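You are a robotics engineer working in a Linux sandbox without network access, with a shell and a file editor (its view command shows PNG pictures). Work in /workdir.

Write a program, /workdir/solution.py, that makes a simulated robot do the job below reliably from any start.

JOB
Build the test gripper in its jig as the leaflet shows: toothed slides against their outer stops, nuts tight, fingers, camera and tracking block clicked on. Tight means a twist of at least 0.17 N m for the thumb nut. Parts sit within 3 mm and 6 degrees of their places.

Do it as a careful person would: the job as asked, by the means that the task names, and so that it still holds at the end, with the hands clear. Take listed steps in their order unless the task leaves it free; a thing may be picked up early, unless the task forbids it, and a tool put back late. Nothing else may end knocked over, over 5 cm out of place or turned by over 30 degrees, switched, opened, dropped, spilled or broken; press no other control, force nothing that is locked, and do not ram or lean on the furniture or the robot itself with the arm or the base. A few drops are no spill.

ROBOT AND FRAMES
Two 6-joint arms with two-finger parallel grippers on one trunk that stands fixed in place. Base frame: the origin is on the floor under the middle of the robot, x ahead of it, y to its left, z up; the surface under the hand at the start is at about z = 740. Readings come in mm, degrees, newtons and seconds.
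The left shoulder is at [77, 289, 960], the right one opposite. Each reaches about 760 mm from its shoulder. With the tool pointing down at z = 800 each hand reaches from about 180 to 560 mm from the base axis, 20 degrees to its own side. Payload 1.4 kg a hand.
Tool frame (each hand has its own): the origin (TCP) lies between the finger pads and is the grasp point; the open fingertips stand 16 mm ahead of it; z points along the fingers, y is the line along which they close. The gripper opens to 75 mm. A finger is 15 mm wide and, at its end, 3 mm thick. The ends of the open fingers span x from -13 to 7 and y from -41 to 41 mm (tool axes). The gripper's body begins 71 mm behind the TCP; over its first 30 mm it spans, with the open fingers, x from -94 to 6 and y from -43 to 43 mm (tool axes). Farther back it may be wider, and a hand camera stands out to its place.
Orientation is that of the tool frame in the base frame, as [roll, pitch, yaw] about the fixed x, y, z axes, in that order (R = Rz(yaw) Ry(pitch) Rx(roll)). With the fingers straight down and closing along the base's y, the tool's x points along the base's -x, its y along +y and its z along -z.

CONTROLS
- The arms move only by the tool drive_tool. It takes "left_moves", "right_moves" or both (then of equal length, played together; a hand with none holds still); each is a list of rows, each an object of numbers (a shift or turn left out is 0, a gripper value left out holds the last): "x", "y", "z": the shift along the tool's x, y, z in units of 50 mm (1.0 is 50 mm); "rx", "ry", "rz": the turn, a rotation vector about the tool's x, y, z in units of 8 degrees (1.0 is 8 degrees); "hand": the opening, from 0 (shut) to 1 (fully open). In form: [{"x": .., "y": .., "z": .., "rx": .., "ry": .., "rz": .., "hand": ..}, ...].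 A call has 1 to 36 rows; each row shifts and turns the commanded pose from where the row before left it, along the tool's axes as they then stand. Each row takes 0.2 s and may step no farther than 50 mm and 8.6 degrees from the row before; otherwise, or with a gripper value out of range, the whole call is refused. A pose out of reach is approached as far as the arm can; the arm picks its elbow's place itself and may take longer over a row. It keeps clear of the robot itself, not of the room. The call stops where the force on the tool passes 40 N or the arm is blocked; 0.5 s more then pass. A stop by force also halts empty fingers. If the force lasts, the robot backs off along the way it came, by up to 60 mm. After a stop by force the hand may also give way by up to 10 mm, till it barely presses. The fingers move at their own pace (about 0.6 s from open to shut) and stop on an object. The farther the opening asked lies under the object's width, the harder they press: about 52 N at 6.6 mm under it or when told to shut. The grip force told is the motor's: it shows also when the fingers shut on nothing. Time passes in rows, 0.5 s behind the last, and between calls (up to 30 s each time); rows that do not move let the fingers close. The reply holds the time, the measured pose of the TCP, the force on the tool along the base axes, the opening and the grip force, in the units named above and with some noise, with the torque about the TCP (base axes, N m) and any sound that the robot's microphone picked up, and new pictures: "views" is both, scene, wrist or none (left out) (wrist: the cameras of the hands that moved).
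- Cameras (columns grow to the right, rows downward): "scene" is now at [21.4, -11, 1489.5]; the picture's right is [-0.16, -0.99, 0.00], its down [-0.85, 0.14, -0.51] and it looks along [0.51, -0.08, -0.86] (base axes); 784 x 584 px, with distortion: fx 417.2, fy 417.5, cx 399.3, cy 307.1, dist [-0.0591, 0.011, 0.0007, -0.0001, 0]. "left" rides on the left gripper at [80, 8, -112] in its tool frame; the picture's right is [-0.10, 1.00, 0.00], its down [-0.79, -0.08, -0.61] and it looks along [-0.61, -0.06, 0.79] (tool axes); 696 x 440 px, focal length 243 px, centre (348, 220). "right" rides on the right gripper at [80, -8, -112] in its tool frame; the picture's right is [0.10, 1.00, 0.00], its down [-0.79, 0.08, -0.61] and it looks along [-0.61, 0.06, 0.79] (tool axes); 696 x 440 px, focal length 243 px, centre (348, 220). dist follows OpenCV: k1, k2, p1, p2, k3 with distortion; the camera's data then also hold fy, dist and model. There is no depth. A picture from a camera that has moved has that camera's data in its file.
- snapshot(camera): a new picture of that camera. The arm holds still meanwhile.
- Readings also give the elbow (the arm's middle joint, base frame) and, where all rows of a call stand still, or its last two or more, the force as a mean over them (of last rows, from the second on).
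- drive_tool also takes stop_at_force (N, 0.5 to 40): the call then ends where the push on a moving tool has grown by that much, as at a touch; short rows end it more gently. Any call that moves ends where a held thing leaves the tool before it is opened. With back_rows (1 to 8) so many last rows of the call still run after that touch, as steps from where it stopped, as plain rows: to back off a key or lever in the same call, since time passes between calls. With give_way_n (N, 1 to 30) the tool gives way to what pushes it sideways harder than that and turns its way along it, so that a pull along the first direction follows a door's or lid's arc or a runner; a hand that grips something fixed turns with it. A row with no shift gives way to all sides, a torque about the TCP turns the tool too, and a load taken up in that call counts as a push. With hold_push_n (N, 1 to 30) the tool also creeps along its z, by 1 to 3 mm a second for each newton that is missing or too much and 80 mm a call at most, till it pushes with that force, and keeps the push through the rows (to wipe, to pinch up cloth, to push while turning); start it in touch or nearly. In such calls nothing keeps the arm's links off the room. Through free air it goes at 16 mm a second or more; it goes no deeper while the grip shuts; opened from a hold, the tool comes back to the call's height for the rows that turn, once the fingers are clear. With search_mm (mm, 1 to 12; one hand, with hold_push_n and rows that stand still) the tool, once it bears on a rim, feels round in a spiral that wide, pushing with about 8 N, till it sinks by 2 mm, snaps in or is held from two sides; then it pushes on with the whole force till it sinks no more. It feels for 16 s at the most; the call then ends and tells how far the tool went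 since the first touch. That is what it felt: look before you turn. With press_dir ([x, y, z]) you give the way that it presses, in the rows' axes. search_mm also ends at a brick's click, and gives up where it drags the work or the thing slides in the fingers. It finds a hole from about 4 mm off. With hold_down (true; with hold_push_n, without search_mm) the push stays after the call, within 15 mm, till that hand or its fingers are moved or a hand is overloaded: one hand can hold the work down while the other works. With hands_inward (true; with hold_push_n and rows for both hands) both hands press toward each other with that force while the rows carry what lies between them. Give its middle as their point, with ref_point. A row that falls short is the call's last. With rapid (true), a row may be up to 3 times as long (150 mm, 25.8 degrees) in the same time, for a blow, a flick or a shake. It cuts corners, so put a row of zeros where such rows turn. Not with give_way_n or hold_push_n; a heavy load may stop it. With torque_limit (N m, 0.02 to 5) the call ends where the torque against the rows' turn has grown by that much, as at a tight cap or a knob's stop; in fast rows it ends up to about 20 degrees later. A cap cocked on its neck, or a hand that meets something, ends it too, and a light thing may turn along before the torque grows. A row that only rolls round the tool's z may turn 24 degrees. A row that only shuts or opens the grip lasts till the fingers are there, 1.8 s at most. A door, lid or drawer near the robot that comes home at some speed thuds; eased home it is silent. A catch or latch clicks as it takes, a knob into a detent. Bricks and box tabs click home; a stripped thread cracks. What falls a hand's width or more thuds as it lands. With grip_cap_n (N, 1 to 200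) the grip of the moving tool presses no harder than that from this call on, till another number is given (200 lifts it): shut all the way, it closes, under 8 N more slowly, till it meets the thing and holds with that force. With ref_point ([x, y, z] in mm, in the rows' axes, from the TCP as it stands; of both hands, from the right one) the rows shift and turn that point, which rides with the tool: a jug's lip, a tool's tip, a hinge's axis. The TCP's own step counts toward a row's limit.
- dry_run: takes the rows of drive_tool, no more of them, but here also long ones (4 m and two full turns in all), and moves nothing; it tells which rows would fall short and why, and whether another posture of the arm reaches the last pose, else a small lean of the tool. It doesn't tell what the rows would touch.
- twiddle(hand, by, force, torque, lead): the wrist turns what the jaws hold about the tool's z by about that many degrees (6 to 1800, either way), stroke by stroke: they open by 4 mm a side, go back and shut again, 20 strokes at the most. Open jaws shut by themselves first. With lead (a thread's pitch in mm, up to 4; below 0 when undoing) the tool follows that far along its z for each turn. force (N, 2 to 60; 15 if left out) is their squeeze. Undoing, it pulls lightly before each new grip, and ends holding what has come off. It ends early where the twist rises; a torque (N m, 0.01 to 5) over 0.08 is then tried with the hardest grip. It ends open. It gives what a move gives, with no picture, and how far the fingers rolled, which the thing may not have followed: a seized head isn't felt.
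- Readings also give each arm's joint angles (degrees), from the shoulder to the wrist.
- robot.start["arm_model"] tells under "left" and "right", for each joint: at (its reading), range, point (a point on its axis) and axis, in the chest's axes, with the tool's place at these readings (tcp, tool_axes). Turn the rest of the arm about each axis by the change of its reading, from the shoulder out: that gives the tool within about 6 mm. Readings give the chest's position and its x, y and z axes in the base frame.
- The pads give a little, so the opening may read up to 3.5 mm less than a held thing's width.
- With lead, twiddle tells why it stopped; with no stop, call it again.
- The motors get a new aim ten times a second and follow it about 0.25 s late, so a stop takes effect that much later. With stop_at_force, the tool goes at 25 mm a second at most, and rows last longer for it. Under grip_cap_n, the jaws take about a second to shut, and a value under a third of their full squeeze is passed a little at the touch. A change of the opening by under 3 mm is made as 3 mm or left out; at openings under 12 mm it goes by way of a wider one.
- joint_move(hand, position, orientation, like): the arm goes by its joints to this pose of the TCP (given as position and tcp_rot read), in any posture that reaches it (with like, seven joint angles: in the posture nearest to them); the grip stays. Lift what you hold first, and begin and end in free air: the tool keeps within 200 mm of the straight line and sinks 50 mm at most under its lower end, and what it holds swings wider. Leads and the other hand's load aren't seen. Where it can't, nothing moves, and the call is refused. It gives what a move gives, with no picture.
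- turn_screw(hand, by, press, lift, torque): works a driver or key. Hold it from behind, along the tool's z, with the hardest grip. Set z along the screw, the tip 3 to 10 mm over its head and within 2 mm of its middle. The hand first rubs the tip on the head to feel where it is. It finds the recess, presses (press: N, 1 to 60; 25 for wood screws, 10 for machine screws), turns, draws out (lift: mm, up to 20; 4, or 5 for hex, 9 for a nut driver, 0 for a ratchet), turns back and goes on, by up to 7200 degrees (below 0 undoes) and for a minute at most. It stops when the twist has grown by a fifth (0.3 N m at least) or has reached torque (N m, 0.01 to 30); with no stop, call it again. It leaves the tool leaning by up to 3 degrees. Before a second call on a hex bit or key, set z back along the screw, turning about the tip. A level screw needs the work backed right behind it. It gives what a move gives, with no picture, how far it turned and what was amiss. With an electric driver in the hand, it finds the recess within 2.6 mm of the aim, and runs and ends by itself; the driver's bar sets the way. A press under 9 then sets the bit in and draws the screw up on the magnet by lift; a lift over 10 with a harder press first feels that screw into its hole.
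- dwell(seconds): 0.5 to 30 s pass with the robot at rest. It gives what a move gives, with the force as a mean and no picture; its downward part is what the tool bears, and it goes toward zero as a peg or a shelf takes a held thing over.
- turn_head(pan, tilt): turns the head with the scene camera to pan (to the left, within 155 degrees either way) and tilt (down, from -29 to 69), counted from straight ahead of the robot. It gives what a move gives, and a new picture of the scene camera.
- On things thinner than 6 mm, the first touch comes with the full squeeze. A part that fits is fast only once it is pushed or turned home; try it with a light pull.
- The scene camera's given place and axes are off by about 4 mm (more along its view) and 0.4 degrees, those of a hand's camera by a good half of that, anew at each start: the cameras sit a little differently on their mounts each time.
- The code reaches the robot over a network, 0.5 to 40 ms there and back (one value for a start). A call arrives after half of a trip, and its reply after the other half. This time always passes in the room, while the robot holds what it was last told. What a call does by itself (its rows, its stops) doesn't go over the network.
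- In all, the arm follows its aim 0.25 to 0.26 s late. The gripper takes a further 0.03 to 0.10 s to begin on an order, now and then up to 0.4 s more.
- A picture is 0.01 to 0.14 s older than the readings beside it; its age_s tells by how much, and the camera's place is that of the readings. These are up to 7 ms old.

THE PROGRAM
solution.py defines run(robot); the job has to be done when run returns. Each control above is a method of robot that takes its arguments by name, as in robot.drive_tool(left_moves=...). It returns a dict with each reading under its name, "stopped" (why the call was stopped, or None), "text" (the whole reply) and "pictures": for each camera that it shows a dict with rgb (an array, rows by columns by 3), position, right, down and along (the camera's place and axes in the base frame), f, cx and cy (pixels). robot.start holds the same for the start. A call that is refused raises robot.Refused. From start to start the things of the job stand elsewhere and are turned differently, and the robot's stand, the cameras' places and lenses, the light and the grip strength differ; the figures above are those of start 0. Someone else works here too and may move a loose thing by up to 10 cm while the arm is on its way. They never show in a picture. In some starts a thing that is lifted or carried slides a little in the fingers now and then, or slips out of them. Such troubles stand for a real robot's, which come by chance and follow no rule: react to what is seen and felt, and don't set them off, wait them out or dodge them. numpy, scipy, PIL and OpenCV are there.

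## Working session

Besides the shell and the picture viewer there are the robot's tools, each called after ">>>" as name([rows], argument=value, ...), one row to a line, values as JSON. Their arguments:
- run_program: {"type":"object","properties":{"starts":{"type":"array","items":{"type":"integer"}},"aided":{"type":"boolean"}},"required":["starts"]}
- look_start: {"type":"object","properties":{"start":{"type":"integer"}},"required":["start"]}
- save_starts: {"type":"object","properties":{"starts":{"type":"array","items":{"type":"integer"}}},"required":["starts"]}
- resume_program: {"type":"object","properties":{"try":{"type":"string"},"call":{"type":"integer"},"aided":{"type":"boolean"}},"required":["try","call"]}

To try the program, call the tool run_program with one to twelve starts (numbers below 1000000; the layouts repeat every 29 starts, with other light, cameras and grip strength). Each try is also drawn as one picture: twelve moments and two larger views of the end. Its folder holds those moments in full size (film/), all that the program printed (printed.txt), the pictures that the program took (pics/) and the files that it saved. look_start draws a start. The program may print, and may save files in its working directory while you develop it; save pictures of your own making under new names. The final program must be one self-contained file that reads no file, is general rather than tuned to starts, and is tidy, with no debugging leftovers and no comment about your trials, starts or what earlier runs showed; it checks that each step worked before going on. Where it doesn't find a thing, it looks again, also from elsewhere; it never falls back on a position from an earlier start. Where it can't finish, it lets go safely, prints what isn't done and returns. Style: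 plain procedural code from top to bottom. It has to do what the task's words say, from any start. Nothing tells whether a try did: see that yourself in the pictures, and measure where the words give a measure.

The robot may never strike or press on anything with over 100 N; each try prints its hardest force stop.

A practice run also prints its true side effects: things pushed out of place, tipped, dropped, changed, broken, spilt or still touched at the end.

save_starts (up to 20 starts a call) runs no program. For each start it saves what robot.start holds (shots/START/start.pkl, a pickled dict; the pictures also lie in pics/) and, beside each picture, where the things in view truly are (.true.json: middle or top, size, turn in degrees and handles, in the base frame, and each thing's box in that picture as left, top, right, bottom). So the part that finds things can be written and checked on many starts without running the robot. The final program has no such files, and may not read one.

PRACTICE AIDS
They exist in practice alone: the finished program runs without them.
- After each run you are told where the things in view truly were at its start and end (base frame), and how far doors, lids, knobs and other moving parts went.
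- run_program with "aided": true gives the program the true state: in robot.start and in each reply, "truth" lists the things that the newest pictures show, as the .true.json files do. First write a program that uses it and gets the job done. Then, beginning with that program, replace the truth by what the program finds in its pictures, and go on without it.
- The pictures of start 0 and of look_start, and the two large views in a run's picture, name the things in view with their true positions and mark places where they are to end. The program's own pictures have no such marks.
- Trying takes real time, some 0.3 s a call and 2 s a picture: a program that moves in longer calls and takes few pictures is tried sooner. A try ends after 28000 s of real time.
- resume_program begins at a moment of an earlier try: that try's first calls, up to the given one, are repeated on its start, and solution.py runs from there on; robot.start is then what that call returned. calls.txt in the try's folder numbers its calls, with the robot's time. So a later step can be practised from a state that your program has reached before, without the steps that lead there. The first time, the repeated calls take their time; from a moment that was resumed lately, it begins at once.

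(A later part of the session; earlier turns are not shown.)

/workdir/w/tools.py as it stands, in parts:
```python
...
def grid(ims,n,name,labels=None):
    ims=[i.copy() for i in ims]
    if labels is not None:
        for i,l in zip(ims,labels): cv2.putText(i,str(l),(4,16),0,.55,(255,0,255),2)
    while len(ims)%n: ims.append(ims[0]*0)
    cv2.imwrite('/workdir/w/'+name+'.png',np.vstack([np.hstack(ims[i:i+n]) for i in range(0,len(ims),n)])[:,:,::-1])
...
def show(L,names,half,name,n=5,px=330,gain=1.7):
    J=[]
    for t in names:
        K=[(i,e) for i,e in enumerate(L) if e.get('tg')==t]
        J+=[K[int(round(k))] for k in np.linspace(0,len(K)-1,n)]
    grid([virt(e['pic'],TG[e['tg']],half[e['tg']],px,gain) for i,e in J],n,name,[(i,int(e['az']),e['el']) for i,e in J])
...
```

```bash
cd /workdir && cat src/kin0.py src/x1.py w/tools.py w/mfit.py w/h1.py
```

```text
import numpy as np, pickle, time, os, sys
from scipy.spatial.transform import Rotation as Rot
def rpy(a): return Rot.from_euler('xyz',a,degrees=True).as_matrix()
def Rx(d):
    c,s=np.cos(np.radians(d)),np.sin(np.radians(d)); return np.array([[1,0,0],[0,c,-s],[0,s,c]])
def Ry(d):
    c,s=np.cos(np.radians(d)),np.sin(np.radians(d)); return np.array([[c,0,s],[0,1,0],[-s,0,c]])
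def Rz(d):
    c,s=np.cos(np.radians(d)),np.sin(np.radians(d)); return np.array([[c,-s,0],[s,c,0],[0,0,1]])
def mk(R,p):
    T=np.eye(4); T[:3,:3]=R; T[:3,3]=p; return T
DOWN=np.diag([-1.,1,-1])
SG={'right':1,'left':-1}
LO=np.array([-148,-88,2,-88,2,-118.]); HI=np.array([173,118,175,88,178,118.])
TCP=np.array([44,0,166.3])
def fk(h,q):
    s=SG[h]; A=Rz(s*q[0])
    p=np.array([60,-300*s,960.])+A@(np.array([20,0,0])+Ry(q[1])@[0,0,264]+Ry(q[1]+q[2])@[-60,0,245]+Ry(q[1]+q[2]+q[3])@[0,0,74])
    R=A@Ry(q[1]+q[2]+q[3])@Rx(s*(q[4]-90))@Rz(s*q[5])
    return mk(R,p+R@TCP)
def ik(h,T):
    s=SG[h]; R=T[:3,:3]
    W=T[:3,3]-R@TCP-[60,-300*s,960]
    az=np.degrees(np.arctan2(W[1],W[0])); M=Rz(-az)@R
    pitch=np.degrees(np.arctan2(M[0,2],M[2,2]))%360
    yaw=np.degrees(np.arcsin(np.clip(-M[1,2],-1,1)))
    roll=np.degrees(np.arctan2(M[1,0],M[1,1]))
    r=np.hypot(W[0],W[1])-20-74*np.sin(np.radians(pitch)); z=W[2]-74*np.cos(np.radians(pitch))
    d=np.hypot(r,z); c=(d*d-264**2-252.24**2)/(2*264*252.24)
    if abs(c)>1: return None
    e=np.arccos(c)
    q1=np.degrees(np.arctan2(r,z)-np.arctan2(252.24*np.sin(e),264+252.24*c)); q2=np.degrees(e)+13.76
    return np.array([s*az,q1,q2,pitch-q1-q2,90+s*yaw,s*roll])
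def margin(h,T):
    q=ik(h,T)
    if q is None: return -99
    return min((q-LO).min(),(HI-q).min(),q[2]-25)
def q6(r,h): return np.delete(np.array(r[h+'_joint angles']),2)
def pose(r,h): return mk(rpy(r[h+'_tcp_rot']),r[h+'_position'])
S={}; LOG=[]
OUT=open('out.txt','w')
def say(*a): print(*a,file=OUT,flush=True)
def inv(T):
    o=np.eye(4); o[:3,:3]=T[:3,:3].T; o[:3,3]=-T[:3,:3].T@T[:3,3]; return o
def rv(R): return Rot.from_matrix(R[:3,:3]).as_rotvec(degrees=True)
def init(robot):
    S['robot']=robot; S['r']=robot.start
    for h in SG: S[h]=pose(robot.start,h)
def row(A,B):
    D=inv(A)@B; w=rv(D)/8; d=D[:3,3]/50
    return dict(x=float(d[0]),y=float(d[1]),z=float(d[2]),rx=float(w[0]),ry=float(w[1]),rz=float(w[2]))
def line(A,B,step=35,ang=7):
    w=rv(inv(A)@B); n=max(1,int(np.ceil(max(np.linalg.norm(B[:3,3]-A[:3,3])/step,np.linalg.norm(w)/ang))))
    return [mk(A[:3,:3]@Rot.from_rotvec(w*i/n,degrees=True).as_matrix(),A[:3,3]+(B[:3,3]-A[:3,3])*i/n) for i in range(1,n+1)]
def jline(h,A,B):
    qa,qb=ik(h,A),ik(h,B)
    for n in range(1,200):
        P=[fk(h,qa+(qb-qa)*i/n) for i in range(n+1)]
        if all(np.linalg.norm(a[:3,3]-b[:3,3])<40 and np.linalg.norm(rv(inv(a)@b))<7.5 for a,b in zip(P,P[1:])): return P[1:]
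def move(h,T,hand=None,step=35,joint=False,verbose=True,**kw):
    A=S[h]; P=line(A,T,step)
    if joint or min(margin(h,p) for p in P)<1: P=jline(h,A,T)
    rows=[row(a,b) for a,b in zip([A]+P,P)]
    if hand is not None: rows[0]['hand']=hand
    for i in range(0,len(rows),36):
        r=S['robot'].drive_tool(**{h+'_moves':rows[i:i+36]},**kw)
    S[h]=T; S['r']=r; M=pose(r,h)
    if np.linalg.norm(M[:3,3]-T[:3,3])>14 or np.linalg.norm(rv(M[:3,:3]@T[:3,:3].T))>4:
        say('REBASE',ik(h,T).round(),r['text']); S[h]=M
    if verbose: say(h,'t',r['time'],'cmd',T[:3,3].round(1),'err',(M[:3,3]-T[:3,3]).round(1),rv(M[:3,:3]@T[:3,:3].T).round(1),'F',r[h+'_ft_force'],'dq',(ik(h,M)-ik(h,T)).round(2),r['stopped'])
    return r
def snap(c,**info):
    r=S['robot'].snapshot(camera=c); e=dict(cam=c,pic=r['pictures'][c],read={k:v for k,v in S['r'].items() if k not in('pictures','truth')},truth=r.get('truth'),cmd={h:S[h] for h in SG},**info); LOG.append(e); return e
def dump(): pickle.dump(LOG,open('log.pkl','wb'))
CAMP={'left':np.array([80.,8,-112]),'right':np.array([80.,-8,-112])}
HULL=np.array([[x,y,16] for x in(-13,7) for y in(-41,41)]+[[x,y,z] for x in(-94,6) for y in(-50,50) for z in(-71,-100)]+[[x,y,z] for x in(60,108) for y in(-30,30) for z in(-95,-150)]+[[-44,0,-200]],float)
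def view(h,t,az,el,dist,zmin,obst=()):
    """tool pose whose camera sees t along azimuth az, from elevation el"""
    d=Rz(az)@Ry(el)@[1,0,0]; best=None
    for ax in(20,14,27):
      for ay in(0,-15,15,-30,30):
        l=Ry(-ax)@Rx(ay)@[0,0,1]
        R0=Rot.align_vectors([d],[l])[0].as_matrix()
        for roll in range(0,360,15):
            R=Rot.from_rotvec(d*roll,degrees=True).as_matrix()@R0
            T=mk(R,np.array(t)-d*dist-R@CAMP[h]); m=margin(h,T)
            if m<5: continue
            H=HULL@R.T+T[:3,3]
            if H[:,2].min()<zmin or H[:,0].max()>700+0.39*(H[H[:,0].argmax(),2]-740): continue
            if any(((np.hypot(H[:,0]-o[0],H[:,1]-o[1])<o[2])&(H[:,2]<o[3])).any() for o in obst): continue
            c=abs(ax-18)*.5+abs(ay)*.3-min(m,20)+np.abs(ik(h,T)-ik(h,S[h])).max()*.05
            if best is None or c<best[0]: best=(c,T)
    return None if best is None else best[1]
def hop(h,T,up=50):
    A=S[h]; 
    for B in(A,T):
        U=B.copy(); U[2,3]+=up
        if margin(h,U)>1: move(h,U,verbose=False)
    return move(h,T)
def home(h): move(h,mk(DOWN,[280,-430*SG[h],980]))
import sys; sys.path.insert(0,'/workdir/src')
from kin0 import *
import cv2
np.set_printoptions(suppress=True,precision=2,linewidth=170)
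def camT(p): return mk(np.c_[p['right'],p['down'],p['along']],p['position'])
def proj(p,X):
    T=camT(p); c=(np.atleast_2d(X)-T[:3,3])@T[:3,:3]
    return c[:,:2]/c[:,2:]*p['f']+[p['cx'],p['cy']]
def virt(p,t,half=45,px=400,gain=1.5):
    """virtual upright camera aimed at t"""
    T=camT(p); d=np.array(t,float)-T[:3,3]; D=np.linalg.norm(d); d/=D
    r=np.cross(d,[0,0,1.]); r/=np.linalg.norm(r); dn=np.cross(d,r)
    w,hh=(px,px) if np.isscalar(px) else px
    f=w/2*D/half; Kv=np.array([[f,0,w/2],[0,f,hh/2],[0,0,1]]); K=np.array([[p['f'],0,p['cx']],[0,p['f'],p['cy']],[0,0,1]])
    H=K@T[:3,:3].T@np.c_[r,dn,d]@np.linalg.inv(Kv)
    im=cv2.warpPerspective(p['rgb'],H,(w,hh),flags=cv2.INTER_CUBIC|cv2.WARP_INVERSE_MAP)
    return (255*np.clip(im/255*gain,0,1)**.8).astype('uint8')
def grid(ims,n,name,labels=None):
    ims=[i.copy() for i in ims]
    if labels is not None:
        for i,l in zip(ims,labels): cv2.putText(i,str(l),(4,16),0,.55,(255,0,255),2)
    while len(ims)%n: ims.append(ims[0]*0)
    cv2.imwrite('/workdir/w/'+name+'.png',np.vstack([np.hstack(ims[i:i+n]) for i in range(0,len(ims),n)])[:,:,::-1])
TG=dict(jig=(495,30,770),card=(565,-164,762),slide1=(308,-115,753),slide2=(389,-154,753),tip1=(327,-257,749),tip2=(436,-248,749),finger1=(656,-189,748),nut1=(297,-32,748),finger2=(603,-277,751),camera=(495,-158,752),rack=(565,-230,748),servo=(469,337,766),deck=(630,305,752),pinion=(438,280,749),cover=(636,80,748),block=(439,457,752))
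def show(L,names,half,name,n=5,px=330,gain=1.7):
    J=[]
    for t in names:
        K=[(i,e) for i,e in enumerate(L) if e.get('tg')==t]
        J+=[K[int(round(k))] for k in np.linspace(0,len(K)-1,n)]
    grid([virt(e['pic'],TG[e['tg']],half[e['tg']],px,gain) for i,e in J],n,name,[(i,int(e['az']),e['el']) for i,e in J])
def rect(p,c,yaw,z,half,s=5,gain=1.5,gridmm=10):
    w,h=int(half[0]*2*s),int(half[1]*2*s)
    T=camT(p); R=Rz(yaw); K=np.array([[p['f'],0,p['cx']],[0,p['f'],p['cy']],[0,0,1]])
    o=np.array([c[0],c[1],z])+R@[-half[0],half[1],0]
    H=K@T[:3,:3].T@np.c_[R[:,0]/s,-R[:,1]/s,o-T[:3,3]]
    im=cv2.warpPerspective(p['rgb'],H,(w,h),flags=cv2.INTER_CUBIC|cv2.WARP_INVERSE_MAP)
    im=(255*np.clip(im/255*gain,0,1)**.8).astype('uint8')
    if gridmm:
      for x in range(-200,201,gridmm):
        for y in range(-200,201,gridmm):
            cv2.circle(im,(int((x+half[0])*s),int((half[1]-y)*s)),2 if (x%50==0 and y%50==0) else 1,(255,0,0),-1)
    return im
import sys,pickle
ns={}
for f in('a_geom','b_shapes','d_edges'): exec(open(f'/workdir/src/{f}.py').read(),globals())
np.set_printoptions(suppress=True,precision=2,linewidth=170)
import tools
def refine(view,body,T,blockers=(),spans=(6,4,3,2,2,1.5,1.5),sig=(8,8,8,4,4,4)):
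    """T: body in camera; prior about the camera"""
    T0=T.copy()
    for s in spans:
        H,g,m,n=edge_evidence(view,body,T,[(b,T@B) for b,B in blockers],s)
        T=T@from_twist(np.linalg.solve(H+np.diag(1/np.array(sig,float)**2),g))
    return T,m,n,H
def coarse(view,body,T,rng=7,step=.7):
    a=np.arange(-rng,rng+.01,step); G=np.array(list(itertools.product(a,a,np.arange(-6,6.1,2))))
    d=unit(apply(T,body['centre'])); u=unit(np.cross(d,[0,1,0])); v=np.cross(d,u)
    C=np.tile(np.eye(4),(len(G),1,1)); C[:,:3,:3]=Rotation.from_rotvec(G@np.array([u,v,d]),degrees=True).as_matrix()
    s=edge_scores(view,body,T,[],C,3)
    return [C[i]@T for i in np.argsort(-s)[:40:5]]
def draw(view,items,half,px=500,gain=1.7,centre=None):
    """items: (body,T in camera,blockers)"""
    body,T,_=items[0]; c=apply(T,body['centre'] if centre is None else centre); D=length(c); d=c/D
    up=view['told'][2,:3]; r=unit(np.cross(d,up)); dn=np.cross(d,r); w,h=(px,px) if np.isscalar(px) else px
    f=w/2*D/half; Kv=np.array([[f,0,w/2],[0,f,h/2],[0,0,1]]); K=np.array([[view['f'],0,view['centre'][0]],[0,view['f'],view['centre'][1]],[0,0,1]])
    Hm=K@np.c_[r,dn,d]@np.linalg.inv(Kv)
    im=cv2.warpPerspective(view['rgb'],Hm,(w,h),flags=cv2.INTER_CUBIC|cv2.WARP_INVERSE_MAP)
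    im=(255*np.clip(im/255*gain,0,1)**.8).astype('uint8')
    for body,T,bl in items:
        p,t,o,ol=visible_edges(view,body,T,bl)
        q=apply(T,p)@np.c_[r,dn,d]; q=q[:,:2]/q[:,2:]*f+[w/2,h/2]
        for (x,y),k in zip(q,ol): cv2.circle(im,(int(x*16),int(y*16)),14,(255,0,0) if k else (0,255,0),-1,cv2.LINE_AA,4)
    return im
def bundle(build,P,free,views,spans=(3,2.5,2,2,1.5,1.5),psig=3.):
    """views: list of dict(view,T); P: dict of params"""
    for s in spans:
        pieces=build(P); body=shape(pieces)
        # parameter derivatives of the edge rows, by nearest row
        from scipy.spatial import cKDTree
        D=[]
        e=body['edges']
        for k in free:
            Q=dict(P); Q[k]+=1e-4; e2=shape(build(Q))['edges']
            if len(e2)!=len(e): e2=e2[cKDTree(e2).query(e)[1]]
            d=(e2-e)/1e-4; d[np.abs(d).max(1)>30]=0; D.append(d)
        D=np.array(D); n=len(free); N=n+6*len(views); H=np.zeros((N,N)); g=np.zeros(N); tree=None
        for i,v in enumerate(views):
            view,T=v['view'],v['T']
            b2=dict(body); idx=[]
            p,t,o,ol=visible_edges(view,body,T,v.get('bl',()))
            if len(p)<5: continue
            mid=unit(e[:,6:9]+e[:,9:12])
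            # index of rows
            eye=inverse(T)[:3,3]; sight=unit(eye-e[:,:3]-e[:,12:13]*mid); ac=unit(np.cross(e[:,3:6],sight)); ac*=np.where(dot(ac,mid)<0,-1,1)[:,None]
            oo=(dot(e[:,6:9],sight)>0)!=(dot(e[:,9:12],sight)>0); nn=np.where(oo[:,None],ac,mid)
            idx=cKDTree(e[:,:3]+e[:,12:13]*nn).query(p)[1]
            px,nr=edge_directions(view,T,p,t,o); off,dis=find_edges(view,px,nr,s)
            w=dis*np.where(ol,1,.5)/(1+(off/(.4*s))**2)**2/.7**2
            r=edge_rates(view,T,p,nr); J=np.zeros((len(p),N)); J[:,n+6*i:n+6*i+6]=r
            if n: J[:,:n]=np.einsum('kij,ij->ik',D[:,idx,:3]+D[:,idx,12:13]*nn[idx],r[:,:3])
            H+=J.T@(J*w[:,None]); g+=J.T@(w*off); v['fit']=(dis*np.exp(-(off/1.1)**2)).sum()/len(p)
        H+=np.diag(np.r_[np.full(n,1/psig**2),np.tile([.1,.1,.1,.3,.3,.3],len(views))])
        x=np.linalg.solve(H,g)
        for k,d in zip(free,x): P[k]+=d
        for i,v in enumerate(views): v['T']=v['T']@from_twist(x[n+6*i:n+6*i+6])
    sd=np.sqrt(np.diag(np.linalg.inv(H)))[:n]
    print(' '.join(f'{k}={P[k]:.2f}({e:.2f})' for k,e in zip(free,sd)),'fit',np.round([v.get('fit',0) for v in views],2))
    return P
from mfit import *
def housing(P):
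    top=P['top']
    p=box(-P['fx'],P['fx'],-P['fy'],P['fy'],P['fz'],top,P['fr'],P['b'])+box(-84,84,-P['wy'],P['wy'],P['fz'],top,P['wr'],P['b'])+box(-P['ex'],P['ex'],-48,48,P['fz'],top,P['er'],P['b'])
    p+=twice(rod(0,P['sy'],P['sd'],top,72,P['sb']))
    p+=mark(rectangle(P['p0'],P['p1'],-P['py'],P['py']),top-.4)+mark(rectangle(P['s0'],P['s1'],-P['sly'],P['sly']),top-.3)
    p+=rod(P['lx'],0,P['ld'],top,P['lz'])+square(P['rx'],0,P['rd'],top,P['rz'])
    p+=box(-P['bx'],P['bx'],-P['by'],P['by'],6,P['fz'],0,0)
    p+=box(-P['jx'],P['jx'],-P['jy'],P['jy'],0,P['jz'],P['jr'])+box(-P['nx'],P['nx'],-P['ny'],P['ny'],P['jz'],P['nz'],P['nr'])
    p+=twice(round_mark(P['cx'],P['cy'],P['cd'],P['jz']+.5)+round_mark(P['cx'],-P['cy'],P['cd'],P['jz']+.5))
    p+=twice(box(P['u0'],P['u1'],-P['uy'],P['uy'],P['jz'],P['fz'],0,0))
    return p
P=dict(top=34,fx=50,fy=26,fz=29,fr=3,b=.6,wy=14,wr=3,ex=10,er=5,sy=38,sd=6,sb=1.,p0=-11,p1=31,py=12,s0=-29.5,s1=-26.5,sly=21,lx=-70,ld=7,lz=42,rx=70,rd=10,rz=42,bx=45,by=23,jx=85,jy=45,jz=6,jr=5,nx=52,ny=30,nz=16,nr=3,cx=76,cy=36,cd=8,u0=62,u1=78,uy=8)
if __name__=='__main__':
  L=pickle.load(open('../runs/007_start1/log.pkl','rb'))
  A=shift(495,30,740)@rz(-90); body=shape(housing(P)[:9]); V=[]
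  for i,e in enumerate(L):
    if e.get('tg')!='jig': continue
    view=make_view(e['pic']); T=inverse(view['told'])@A
    R=[refine(view,body,c) for c in coarse(view,body,T)]
    T2,m,n,H=max(R,key=lambda r:r[1]); print(i,round(m),n,to_twist(inverse(view['told'])@A@inverse(T2)))
    V.append(dict(view=view,T=T2,i=i))
  pickle.dump(V,open('V.pkl','wb'))
  body=shape(housing(P))
  tools.grid([draw(V[k]['view'],[(body,V[k]['T'],())],110,(800,520),2) for k in(3,6,10,12)],2,'a')
```

View /workdir/start0/pics/000_scene.png

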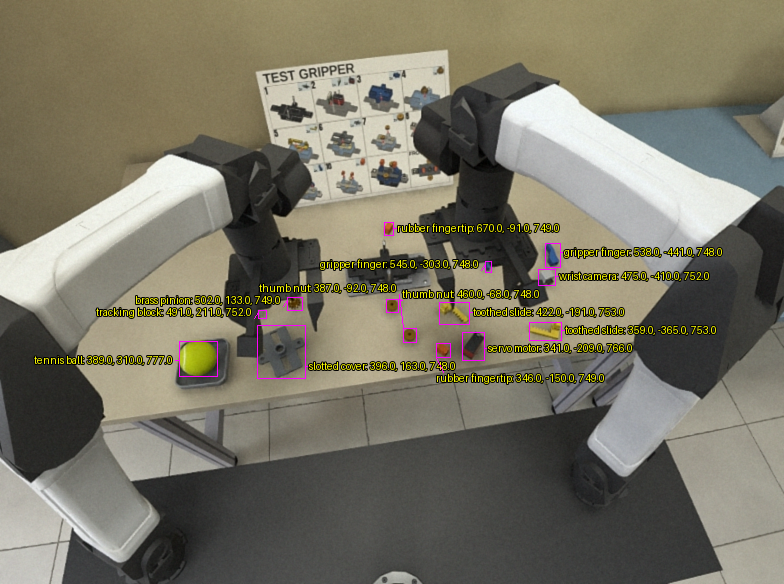

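View /workdir/runs/004_start1/pics/010_right.png

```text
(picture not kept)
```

```bash
cd /workdir && cat shots/1/pics/*scene*.true.json | head -120; ls shots/1 shots/1/pics runs/004_start1/pics; cat w/k1.py; cat src/e3.py
```

```text
{"time_s": 0.0, "things": [{"name": "servo motor", "centre": [469.0, 337.0, 766.0], "size": [40.0, 22.0, 53.0], "yaw": 31.0, "tilt": 0, "foot_top_z": [740.0, 793.0], "box": [278, 280, 294, 302]}, {"name": "driver card", "centre": [565.0, -164.0, 762.0], "size": [8.0, 40.0, 35.0], "yaw": -90.0, "tilt": 3, "foot_top_z": [745.0, 780.0], "box": [481, 267, 485, 282]}, {"name": "guide deck", "centre": [630.0, 305.0, 752.0], "size": [100.0, 96.0, 25.0], "yaw": -179.0, "tilt": 0, "foot_top_z": [740.0, 765.0], "box": [299, 229, 330, 262]}, {"name": "brass pinion", "centre": [438.0, 280.0, 749.0], "size": [28.0, 28.0, 19.0], "yaw": -162.0, "tilt": 0, "foot_top_z": [740.0, 759.0], "box": [301, 301, 312, 311]}, {"name": "toothed slide", "centre": [308.0, -115.0, 753.0], "size": [58.0, 28.0, 26.0], "yaw": 87.0, "tilt": 0, "foot_top_z": [740.0, 766.0], "box": [449, 361, 476, 374]}, {"name": "toothed slide", "centre": [389.0, -154.0, 753.0], "size": [58.0, 28.0, 26.0], "yaw": -72.0, "tilt": 0, "foot_top_z": [740.0, 766.0], "box": [468, 328, 492, 347]}, {"name": "slotted cover", "centre": [636.0, 80.0, 748.0], "size": [100.0, 96.0, 16.0], "yaw": 60.0, "tilt": 0, "foot_top_z": [740.0, 756.0], "box": [373, 238, 412, 266]}, {"name": "rubber fingertip", "centre": [327.0, -257.0, 749.0], "size": [14.0, 22.0, 19.0], "yaw": 153.0, "tilt": 0, "foot_top_z": [740.0, 759.0], "box": [518, 359, 530, 371]}, {"name": "rubber fingertip", "centre": [436.0, -248.0, 749.0], "size": [14.0, 22.0, 19.0], "yaw": 61.0, "tilt": 0, "foot_top_z": [740.0, 759.0], "box": [511, 318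, 522, 330]}, {"name": "thumb nut", "centre": [325.0, 151.0, 748.0], "size": [25.0, 25.0, 16.0], "yaw": 24.0, "tilt": 0, "foot_top_z": [740.0, 756.0], "box": [343, 344, 354, 356]}, {"name": "gripper finger", "centre": [656.0, -189.0, 748.0], "size": [22.0, 16.0, 54.0], "yaw": -105.0, "tilt": 90, "foot_top_z": [740.0, 756.0], "box": [483, 244, 496, 261]}, {"name": "thumb nut", "centre": [297.0, -32.0, 748.0], "size": [25.0, 25.0, 16.0], "yaw": 36.0, "tilt": 0, "foot_top_z": [740.0, 756.0], "box": [421, 363, 432, 375]}, {"name": "gripper finger", "centre": [603.0, -277.0, 751.0], "size": [22.0, 16.0, 54.0], "yaw": 89.0, "tilt": 98, "foot_top_z": [740.0, 763.0], "box": [519, 261, 528, 279]}, {"name": "wrist camera", "centre": [495.0, -158.0, 752.0], "size": [24.0, 24.0, 30.0], "yaw": 62.0, "tilt": 90, "foot_top_z": [740.0, 764.0], "box": [473, 293, 487, 307]}, {"name": "tracking block", "centre": [439.0, 457.0, 752.0], "size": [24.0, 24.0, 24.0], "yaw": -127.0, "tilt": 0, "foot_top_z": [740.0, 764.0], "box": [231, 293, 246, 305]}, {"name": "gripper housing", "centre": [495.0, 30.0, 779.0], "size": [168.0, 96.0, 66.0], "yaw": -90.0, "tilt": 0, "foot_top_z": [746.0, 812.0], "box": [372, 266, 440, 306]}]}runs/004_start1/pics:
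000_left.json
000_left.png
000_right.json
000_right.png
000_scene.json
000_scene.png
002_scene.json
002_scene.png
005_right.json
005_right.png
008_right.json
008_right.png
010_right.json
010_right.png
013_right.json
013_right.png
015_right.json
015_right.png
018_right.json
018_right.png
024_left.json
024_left.png
026_left.json
026_left.png
028_left.json
028_left.png
032_left.json
032_left.png
034_left.json
034_left.png
036_left.json
036_left.png

shots/1:
pics
start.pkl

shots/1/pics:
000_left.json
000_left.png
000_left.true.json
000_right.json
000_right.png
000_right.true.json
000_scene.json
000_scene.png
000_scene.true.json
from mfit import *
import kin0
from scipy.optimize import least_squares
P,V=pickle.load(open('V3.pkl','rb'))
A=shift(495,30,740)@rz(-90)
MOUNT={'right':from_twist([80,-8,-112,-30.58,-27.69,81.1]),'left':from_twist([80,8,-112,-28.46,-31.34,91.77])}
def chain(h,q):
    s=kin0.SG[h]; F=[]; T=shift(60,-300*s,960)@rz(s*q[0]); F.append((T,s*T[:3,2]))
    T=T@shift(20,0,0)@ry(q[1]); F.append((T,T[:3,1]))
    T=T@shift(0,0,264)@ry(q[2]); F.append((T,T[:3,1]))
    T=T@shift(-60,0,245)@ry(q[3]); F.append((T,T[:3,1]))
    T=T@shift(0,0,74)@rx(s*(q[4]-90)); F.append((T,s*T[:3,0]))
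    T=T@rz(s*q[5]); F.append((T,s*T[:3,2]))
    return F,T@shift(44,0,166.3)
def grav(h,q):
    F,T=chain(h,q)
    M=[(1,1.47,[0,0,132]),(2,.98,[-54,0,121]),(3,.47,[0,0,55]),(4,.4,[0,0,35]),(5,.7,[3,0,75])]
    return np.array([sum(m*9.81e-3*np.cross(apply(F[k][0],c)-F[j][0][:3,3],[0,0,-1])@F[j][1] for k,m,c in M if k>=j) for j in range(6)])
if __name__=='__main__':
 for h in('right','left'):
  W=[v for v in V if v['e']['cam']==h]
  for v in W:
    r=v['e']['read']; M=kin0.pose(r,h); v['q']=kin0.ik(h,M); v['mount']=MOUNT[h]; v['g']=grav(h,v['q'])
    v['lag']=kin0.ik(h,v['e']['cmd'][h])-v['q']
    w,U=np.linalg.eigh(np.linalg.inv(np.linalg.inv(v['H'])*4+np.diag([.1,.1,.1,.05,.05,.05])**2)); v['L']=(U*np.sqrt(w)).T
  print(h,len(W),to_twist(W[0]['mount']),to_twist(W[-1]['mount']))
  for name,use in(('offs+mount',[0,1]),('+sag',[0,1,2]),('+gsign',[0,1,2,3]),('+lag',[0,1,2,3,4]),('+base',[0,1,2,3,4,5]),('+scale',[0,1,2,3,4,5,6])):
    def res(x,raw=False):
      X=np.zeros((7,6)); X[use]=x.reshape(-1,6); out=[]
      for v in W:
        q=v['q']+X[0]+X[2]*v['g']+X[3]*np.tanh(v['g']/.03)+X[4]*np.tanh(v['lag']/.15)+X[6]*(v['q']-[0,45,70,30,90,0])/100
        B=shift(60,-300*kin0.SG[h],960)
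        C=B@from_twist(X[5])@inverse(B)@chain(h,q)[1]@v['mount']@from_twist(X[1])
        d=to_twist(inverse(v['T'])@inverse(C)@A)
        out.append(d if raw else v['L']@d)
      if raw: return np.array(out)
      sg=np.array([[3]*6,[2,2,2,.3,.3,.3],[.3,.3,.5,2,2,2],[1]*6,[1]*6,[3,3,3,.5,.5,.5],[1]*6])
      return np.r_[np.concatenate(out),(X/sg).ravel()]
    s=least_squares(res,np.zeros(6*len(use)),loss='soft_l1'); d=res(s.x,True)
    print(name,round(s.cost),'rms',d.std(0)); 
    if name in('+sag','+base','+scale'): print(s.x.reshape(-1,6))
def run(robot):
    init(robot)
    home('left')
    obst=[(495,30,130,825),(547,480,80,825),(469,337,60,805),(565,-164,60,795)]
    h='right'
    move(h,mk(Ry(-20)@DOWN,[400,-150,950]))
    T0=mk(Rz(20)@Ry(-30)@DOWN,[495,10,840])
    move(h,T0)
    for i in range(5):
        r=robot.dwell(seconds=.5 if i<3 else 3); say('dwell',r['time'],r[h+'_position'],r[h+'_tcp_rot'],r[h+'_ft_force'])
    for ax in range(3):
        for k in [1,2,3,4,5,6,7,8,7,6,5,4,3,2,1,0,-1,-2,-3,-4,-2,0]:
            T=T0.copy(); T[ax,3]+=k*1.0
            move(h,T); snap(h,tg='step',ax=ax,k=k)
    hop(h,mk(Ry(-20)@DOWN,[400,-150,900]))
    tg=dict(slide2=(389,-154,753),tip2=(436,-248,749),finger1=(656,-189,748),finger2=(603,-277,751),camera=(495,-158,752),rack=(565,-230,748),nut1=(297,-32,748),slide1=(308,-115,753))
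    for n,t in tg.items():
        a0=np.degrees(np.arctan2(t[1]+300,t[0]-60))
        for az,el,dist in((-90,45,110),(-45,30,110),(0,20,110),(0,45,110),(0,70,130),(45,30,110),(90,45,110)):
          for dd in(0,15,30,45,60):
            T=view(h,t,a0+az,el,dist+dd,765,obst+[(x[0],x[1],35,780) for x in tg.values()])
            if T is not None: break
          if T is None: say('no',n,az,el); continue
          hop(h,T); move(h,T,verbose=False); snap(h,tg=n,az=a0+az,el=el)
    dump()
```

```bash
cd /workdir/w && cat > l1.py <<'E'
import cv2,numpy as np,json,glob
from tools import *
ims=[]
for f in sorted(glob.glob('../runs/004_start1/pics/0[0-3]*_[rl]*.png'))[2:]:
    im=cv2.imread(f)[:,:,::-1]; ims.append(cv2.resize(im[::-1,::-1],(522,330),interpolation=cv2.INTER_AREA))
grid(ims,3,'a',list(range(len(ims))))
E
python l1.py; ls ../runs/005_start1/pics | grep png | tr '\n' ' '
```

```text
000_left.png 000_right.png 000_scene.png 002_scene.png 005_right.png 008_right.png 010_right.png 012_right.png 014_right.png 017_right.png 019_right.png 021_right.png 023_right.png 027_right.png 029_right.png 032_right.png 034_right.png 038_right.png 040_right.png 042_right.png 045_right.png 048_right.png 051_right.png 053_right.png 055_right.png 059_right.png 061_right.png 064_right.png 066_right.png 070_right.png 072_right.png 074_right.png 077_right.png 080_right.png 083_right.png 085_right.png 087_right.png 091_right.png 093_right.png 096_right.png 098_right.png 102_right.png 104_right.png 106_right.png 109_right.png 112_right.png 115_right.png 117_right.png 119_right.png 126_left.png 128_left.png 130_left.png 132_left.png 134_left.png 137_left.png 139_left.png 141_left.png 143_left.png 147_left.png 149_left.png 151_left.png 154_left.png 157_left.png 159_left.png 161_left.png 164_left.png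 167_left.png 169_left.png 172_left.png 174_left.png 177_left.png 179_left.png 182_left.png 184_left.png 187_left.png 189_left.png 191_left.png 193_left.png 197_left.png 199_left.png 201_left.png 203_left.png 
```

View /workdir/w/a.png

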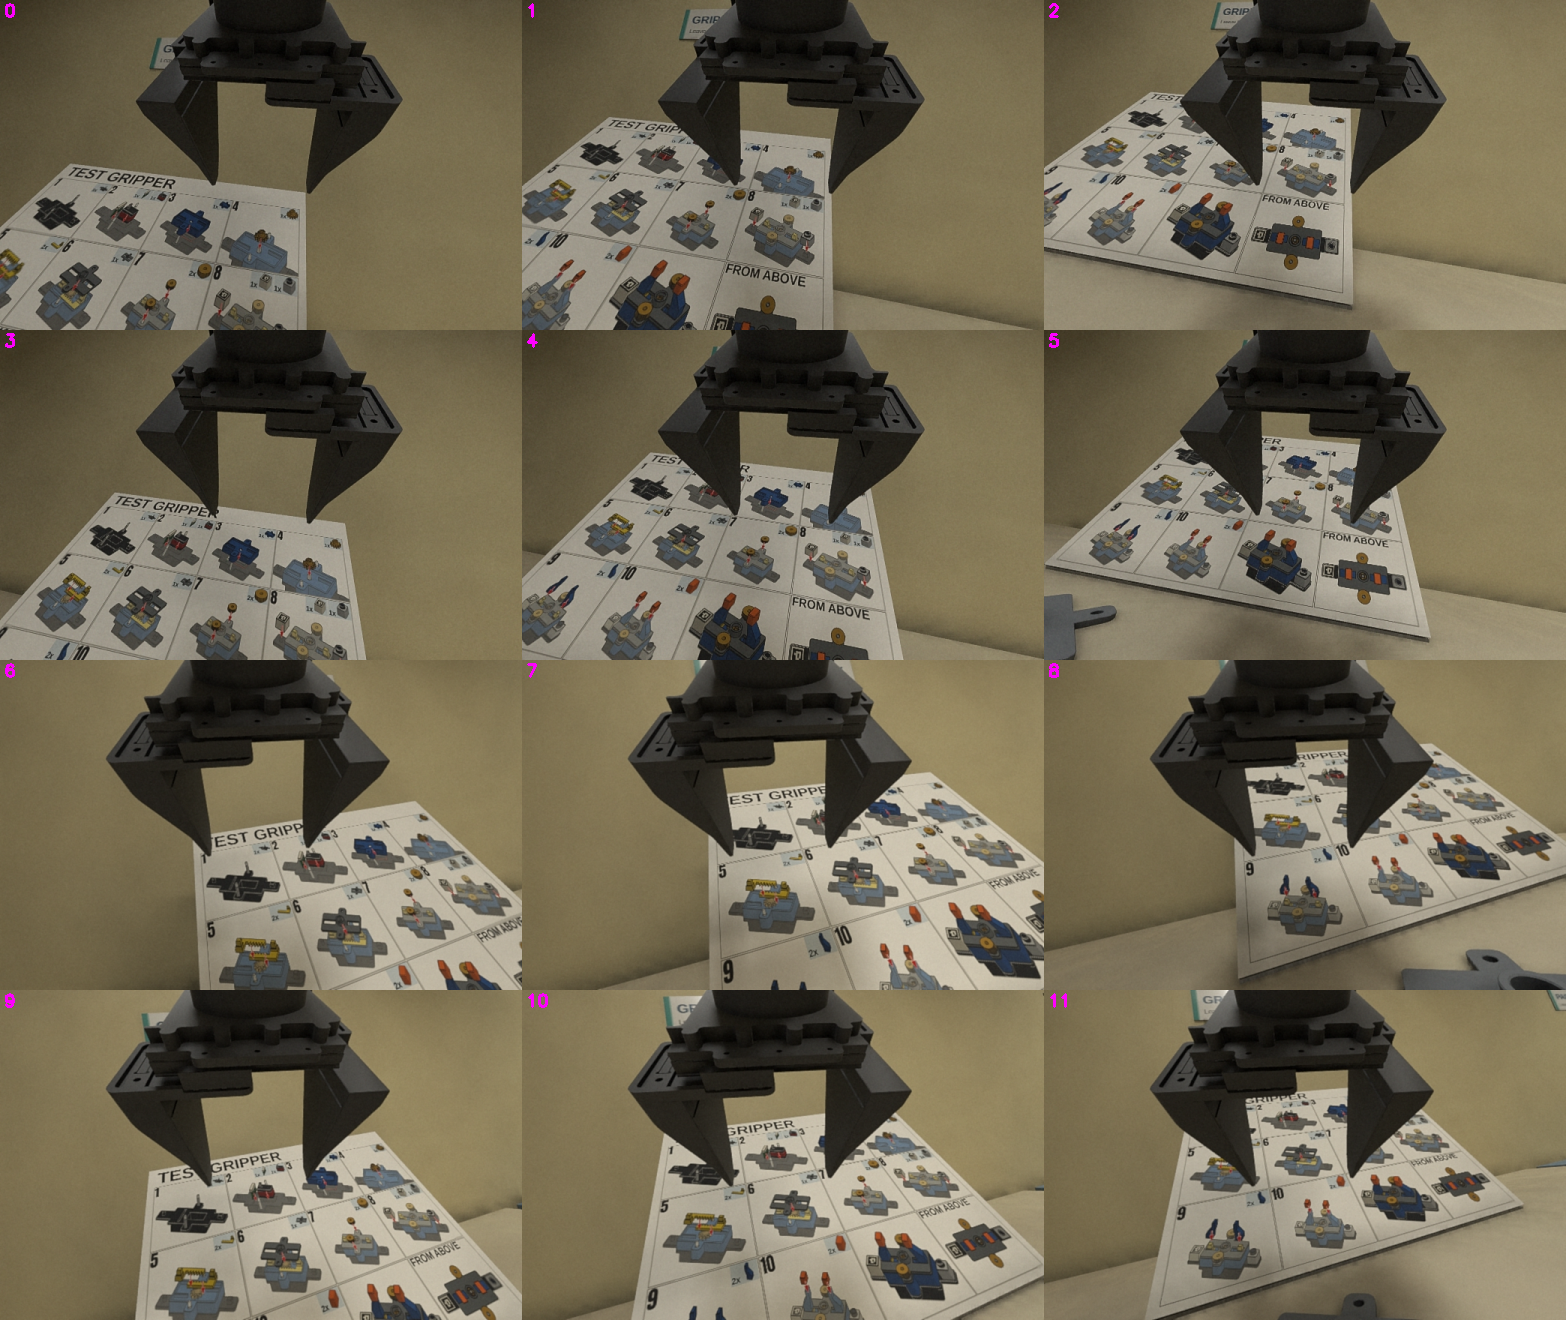

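```bash
cd /workdir/w && cat > l2.py <<'E'
from tools import *
L=pickle.load(open('../runs/007_start1/log.pkl','rb'))
half=dict(card=45,servo=42,deck=70,pinion=25,cover=70,block=25,slide2=40,tip2=20,finger1=36,finger2=36,camera=25,rack=90,nut1=22,slide1=40)
show(L,['servo','deck','pinion','cover'],half,'a',5,380)
L8=pickle.load(open('../runs/008_start1/log.pkl','rb'))
show(L8,['slide2','finger1','camera','rack'],half,'b',5,380)
E
python l2.py
```

```text
(no output)
```

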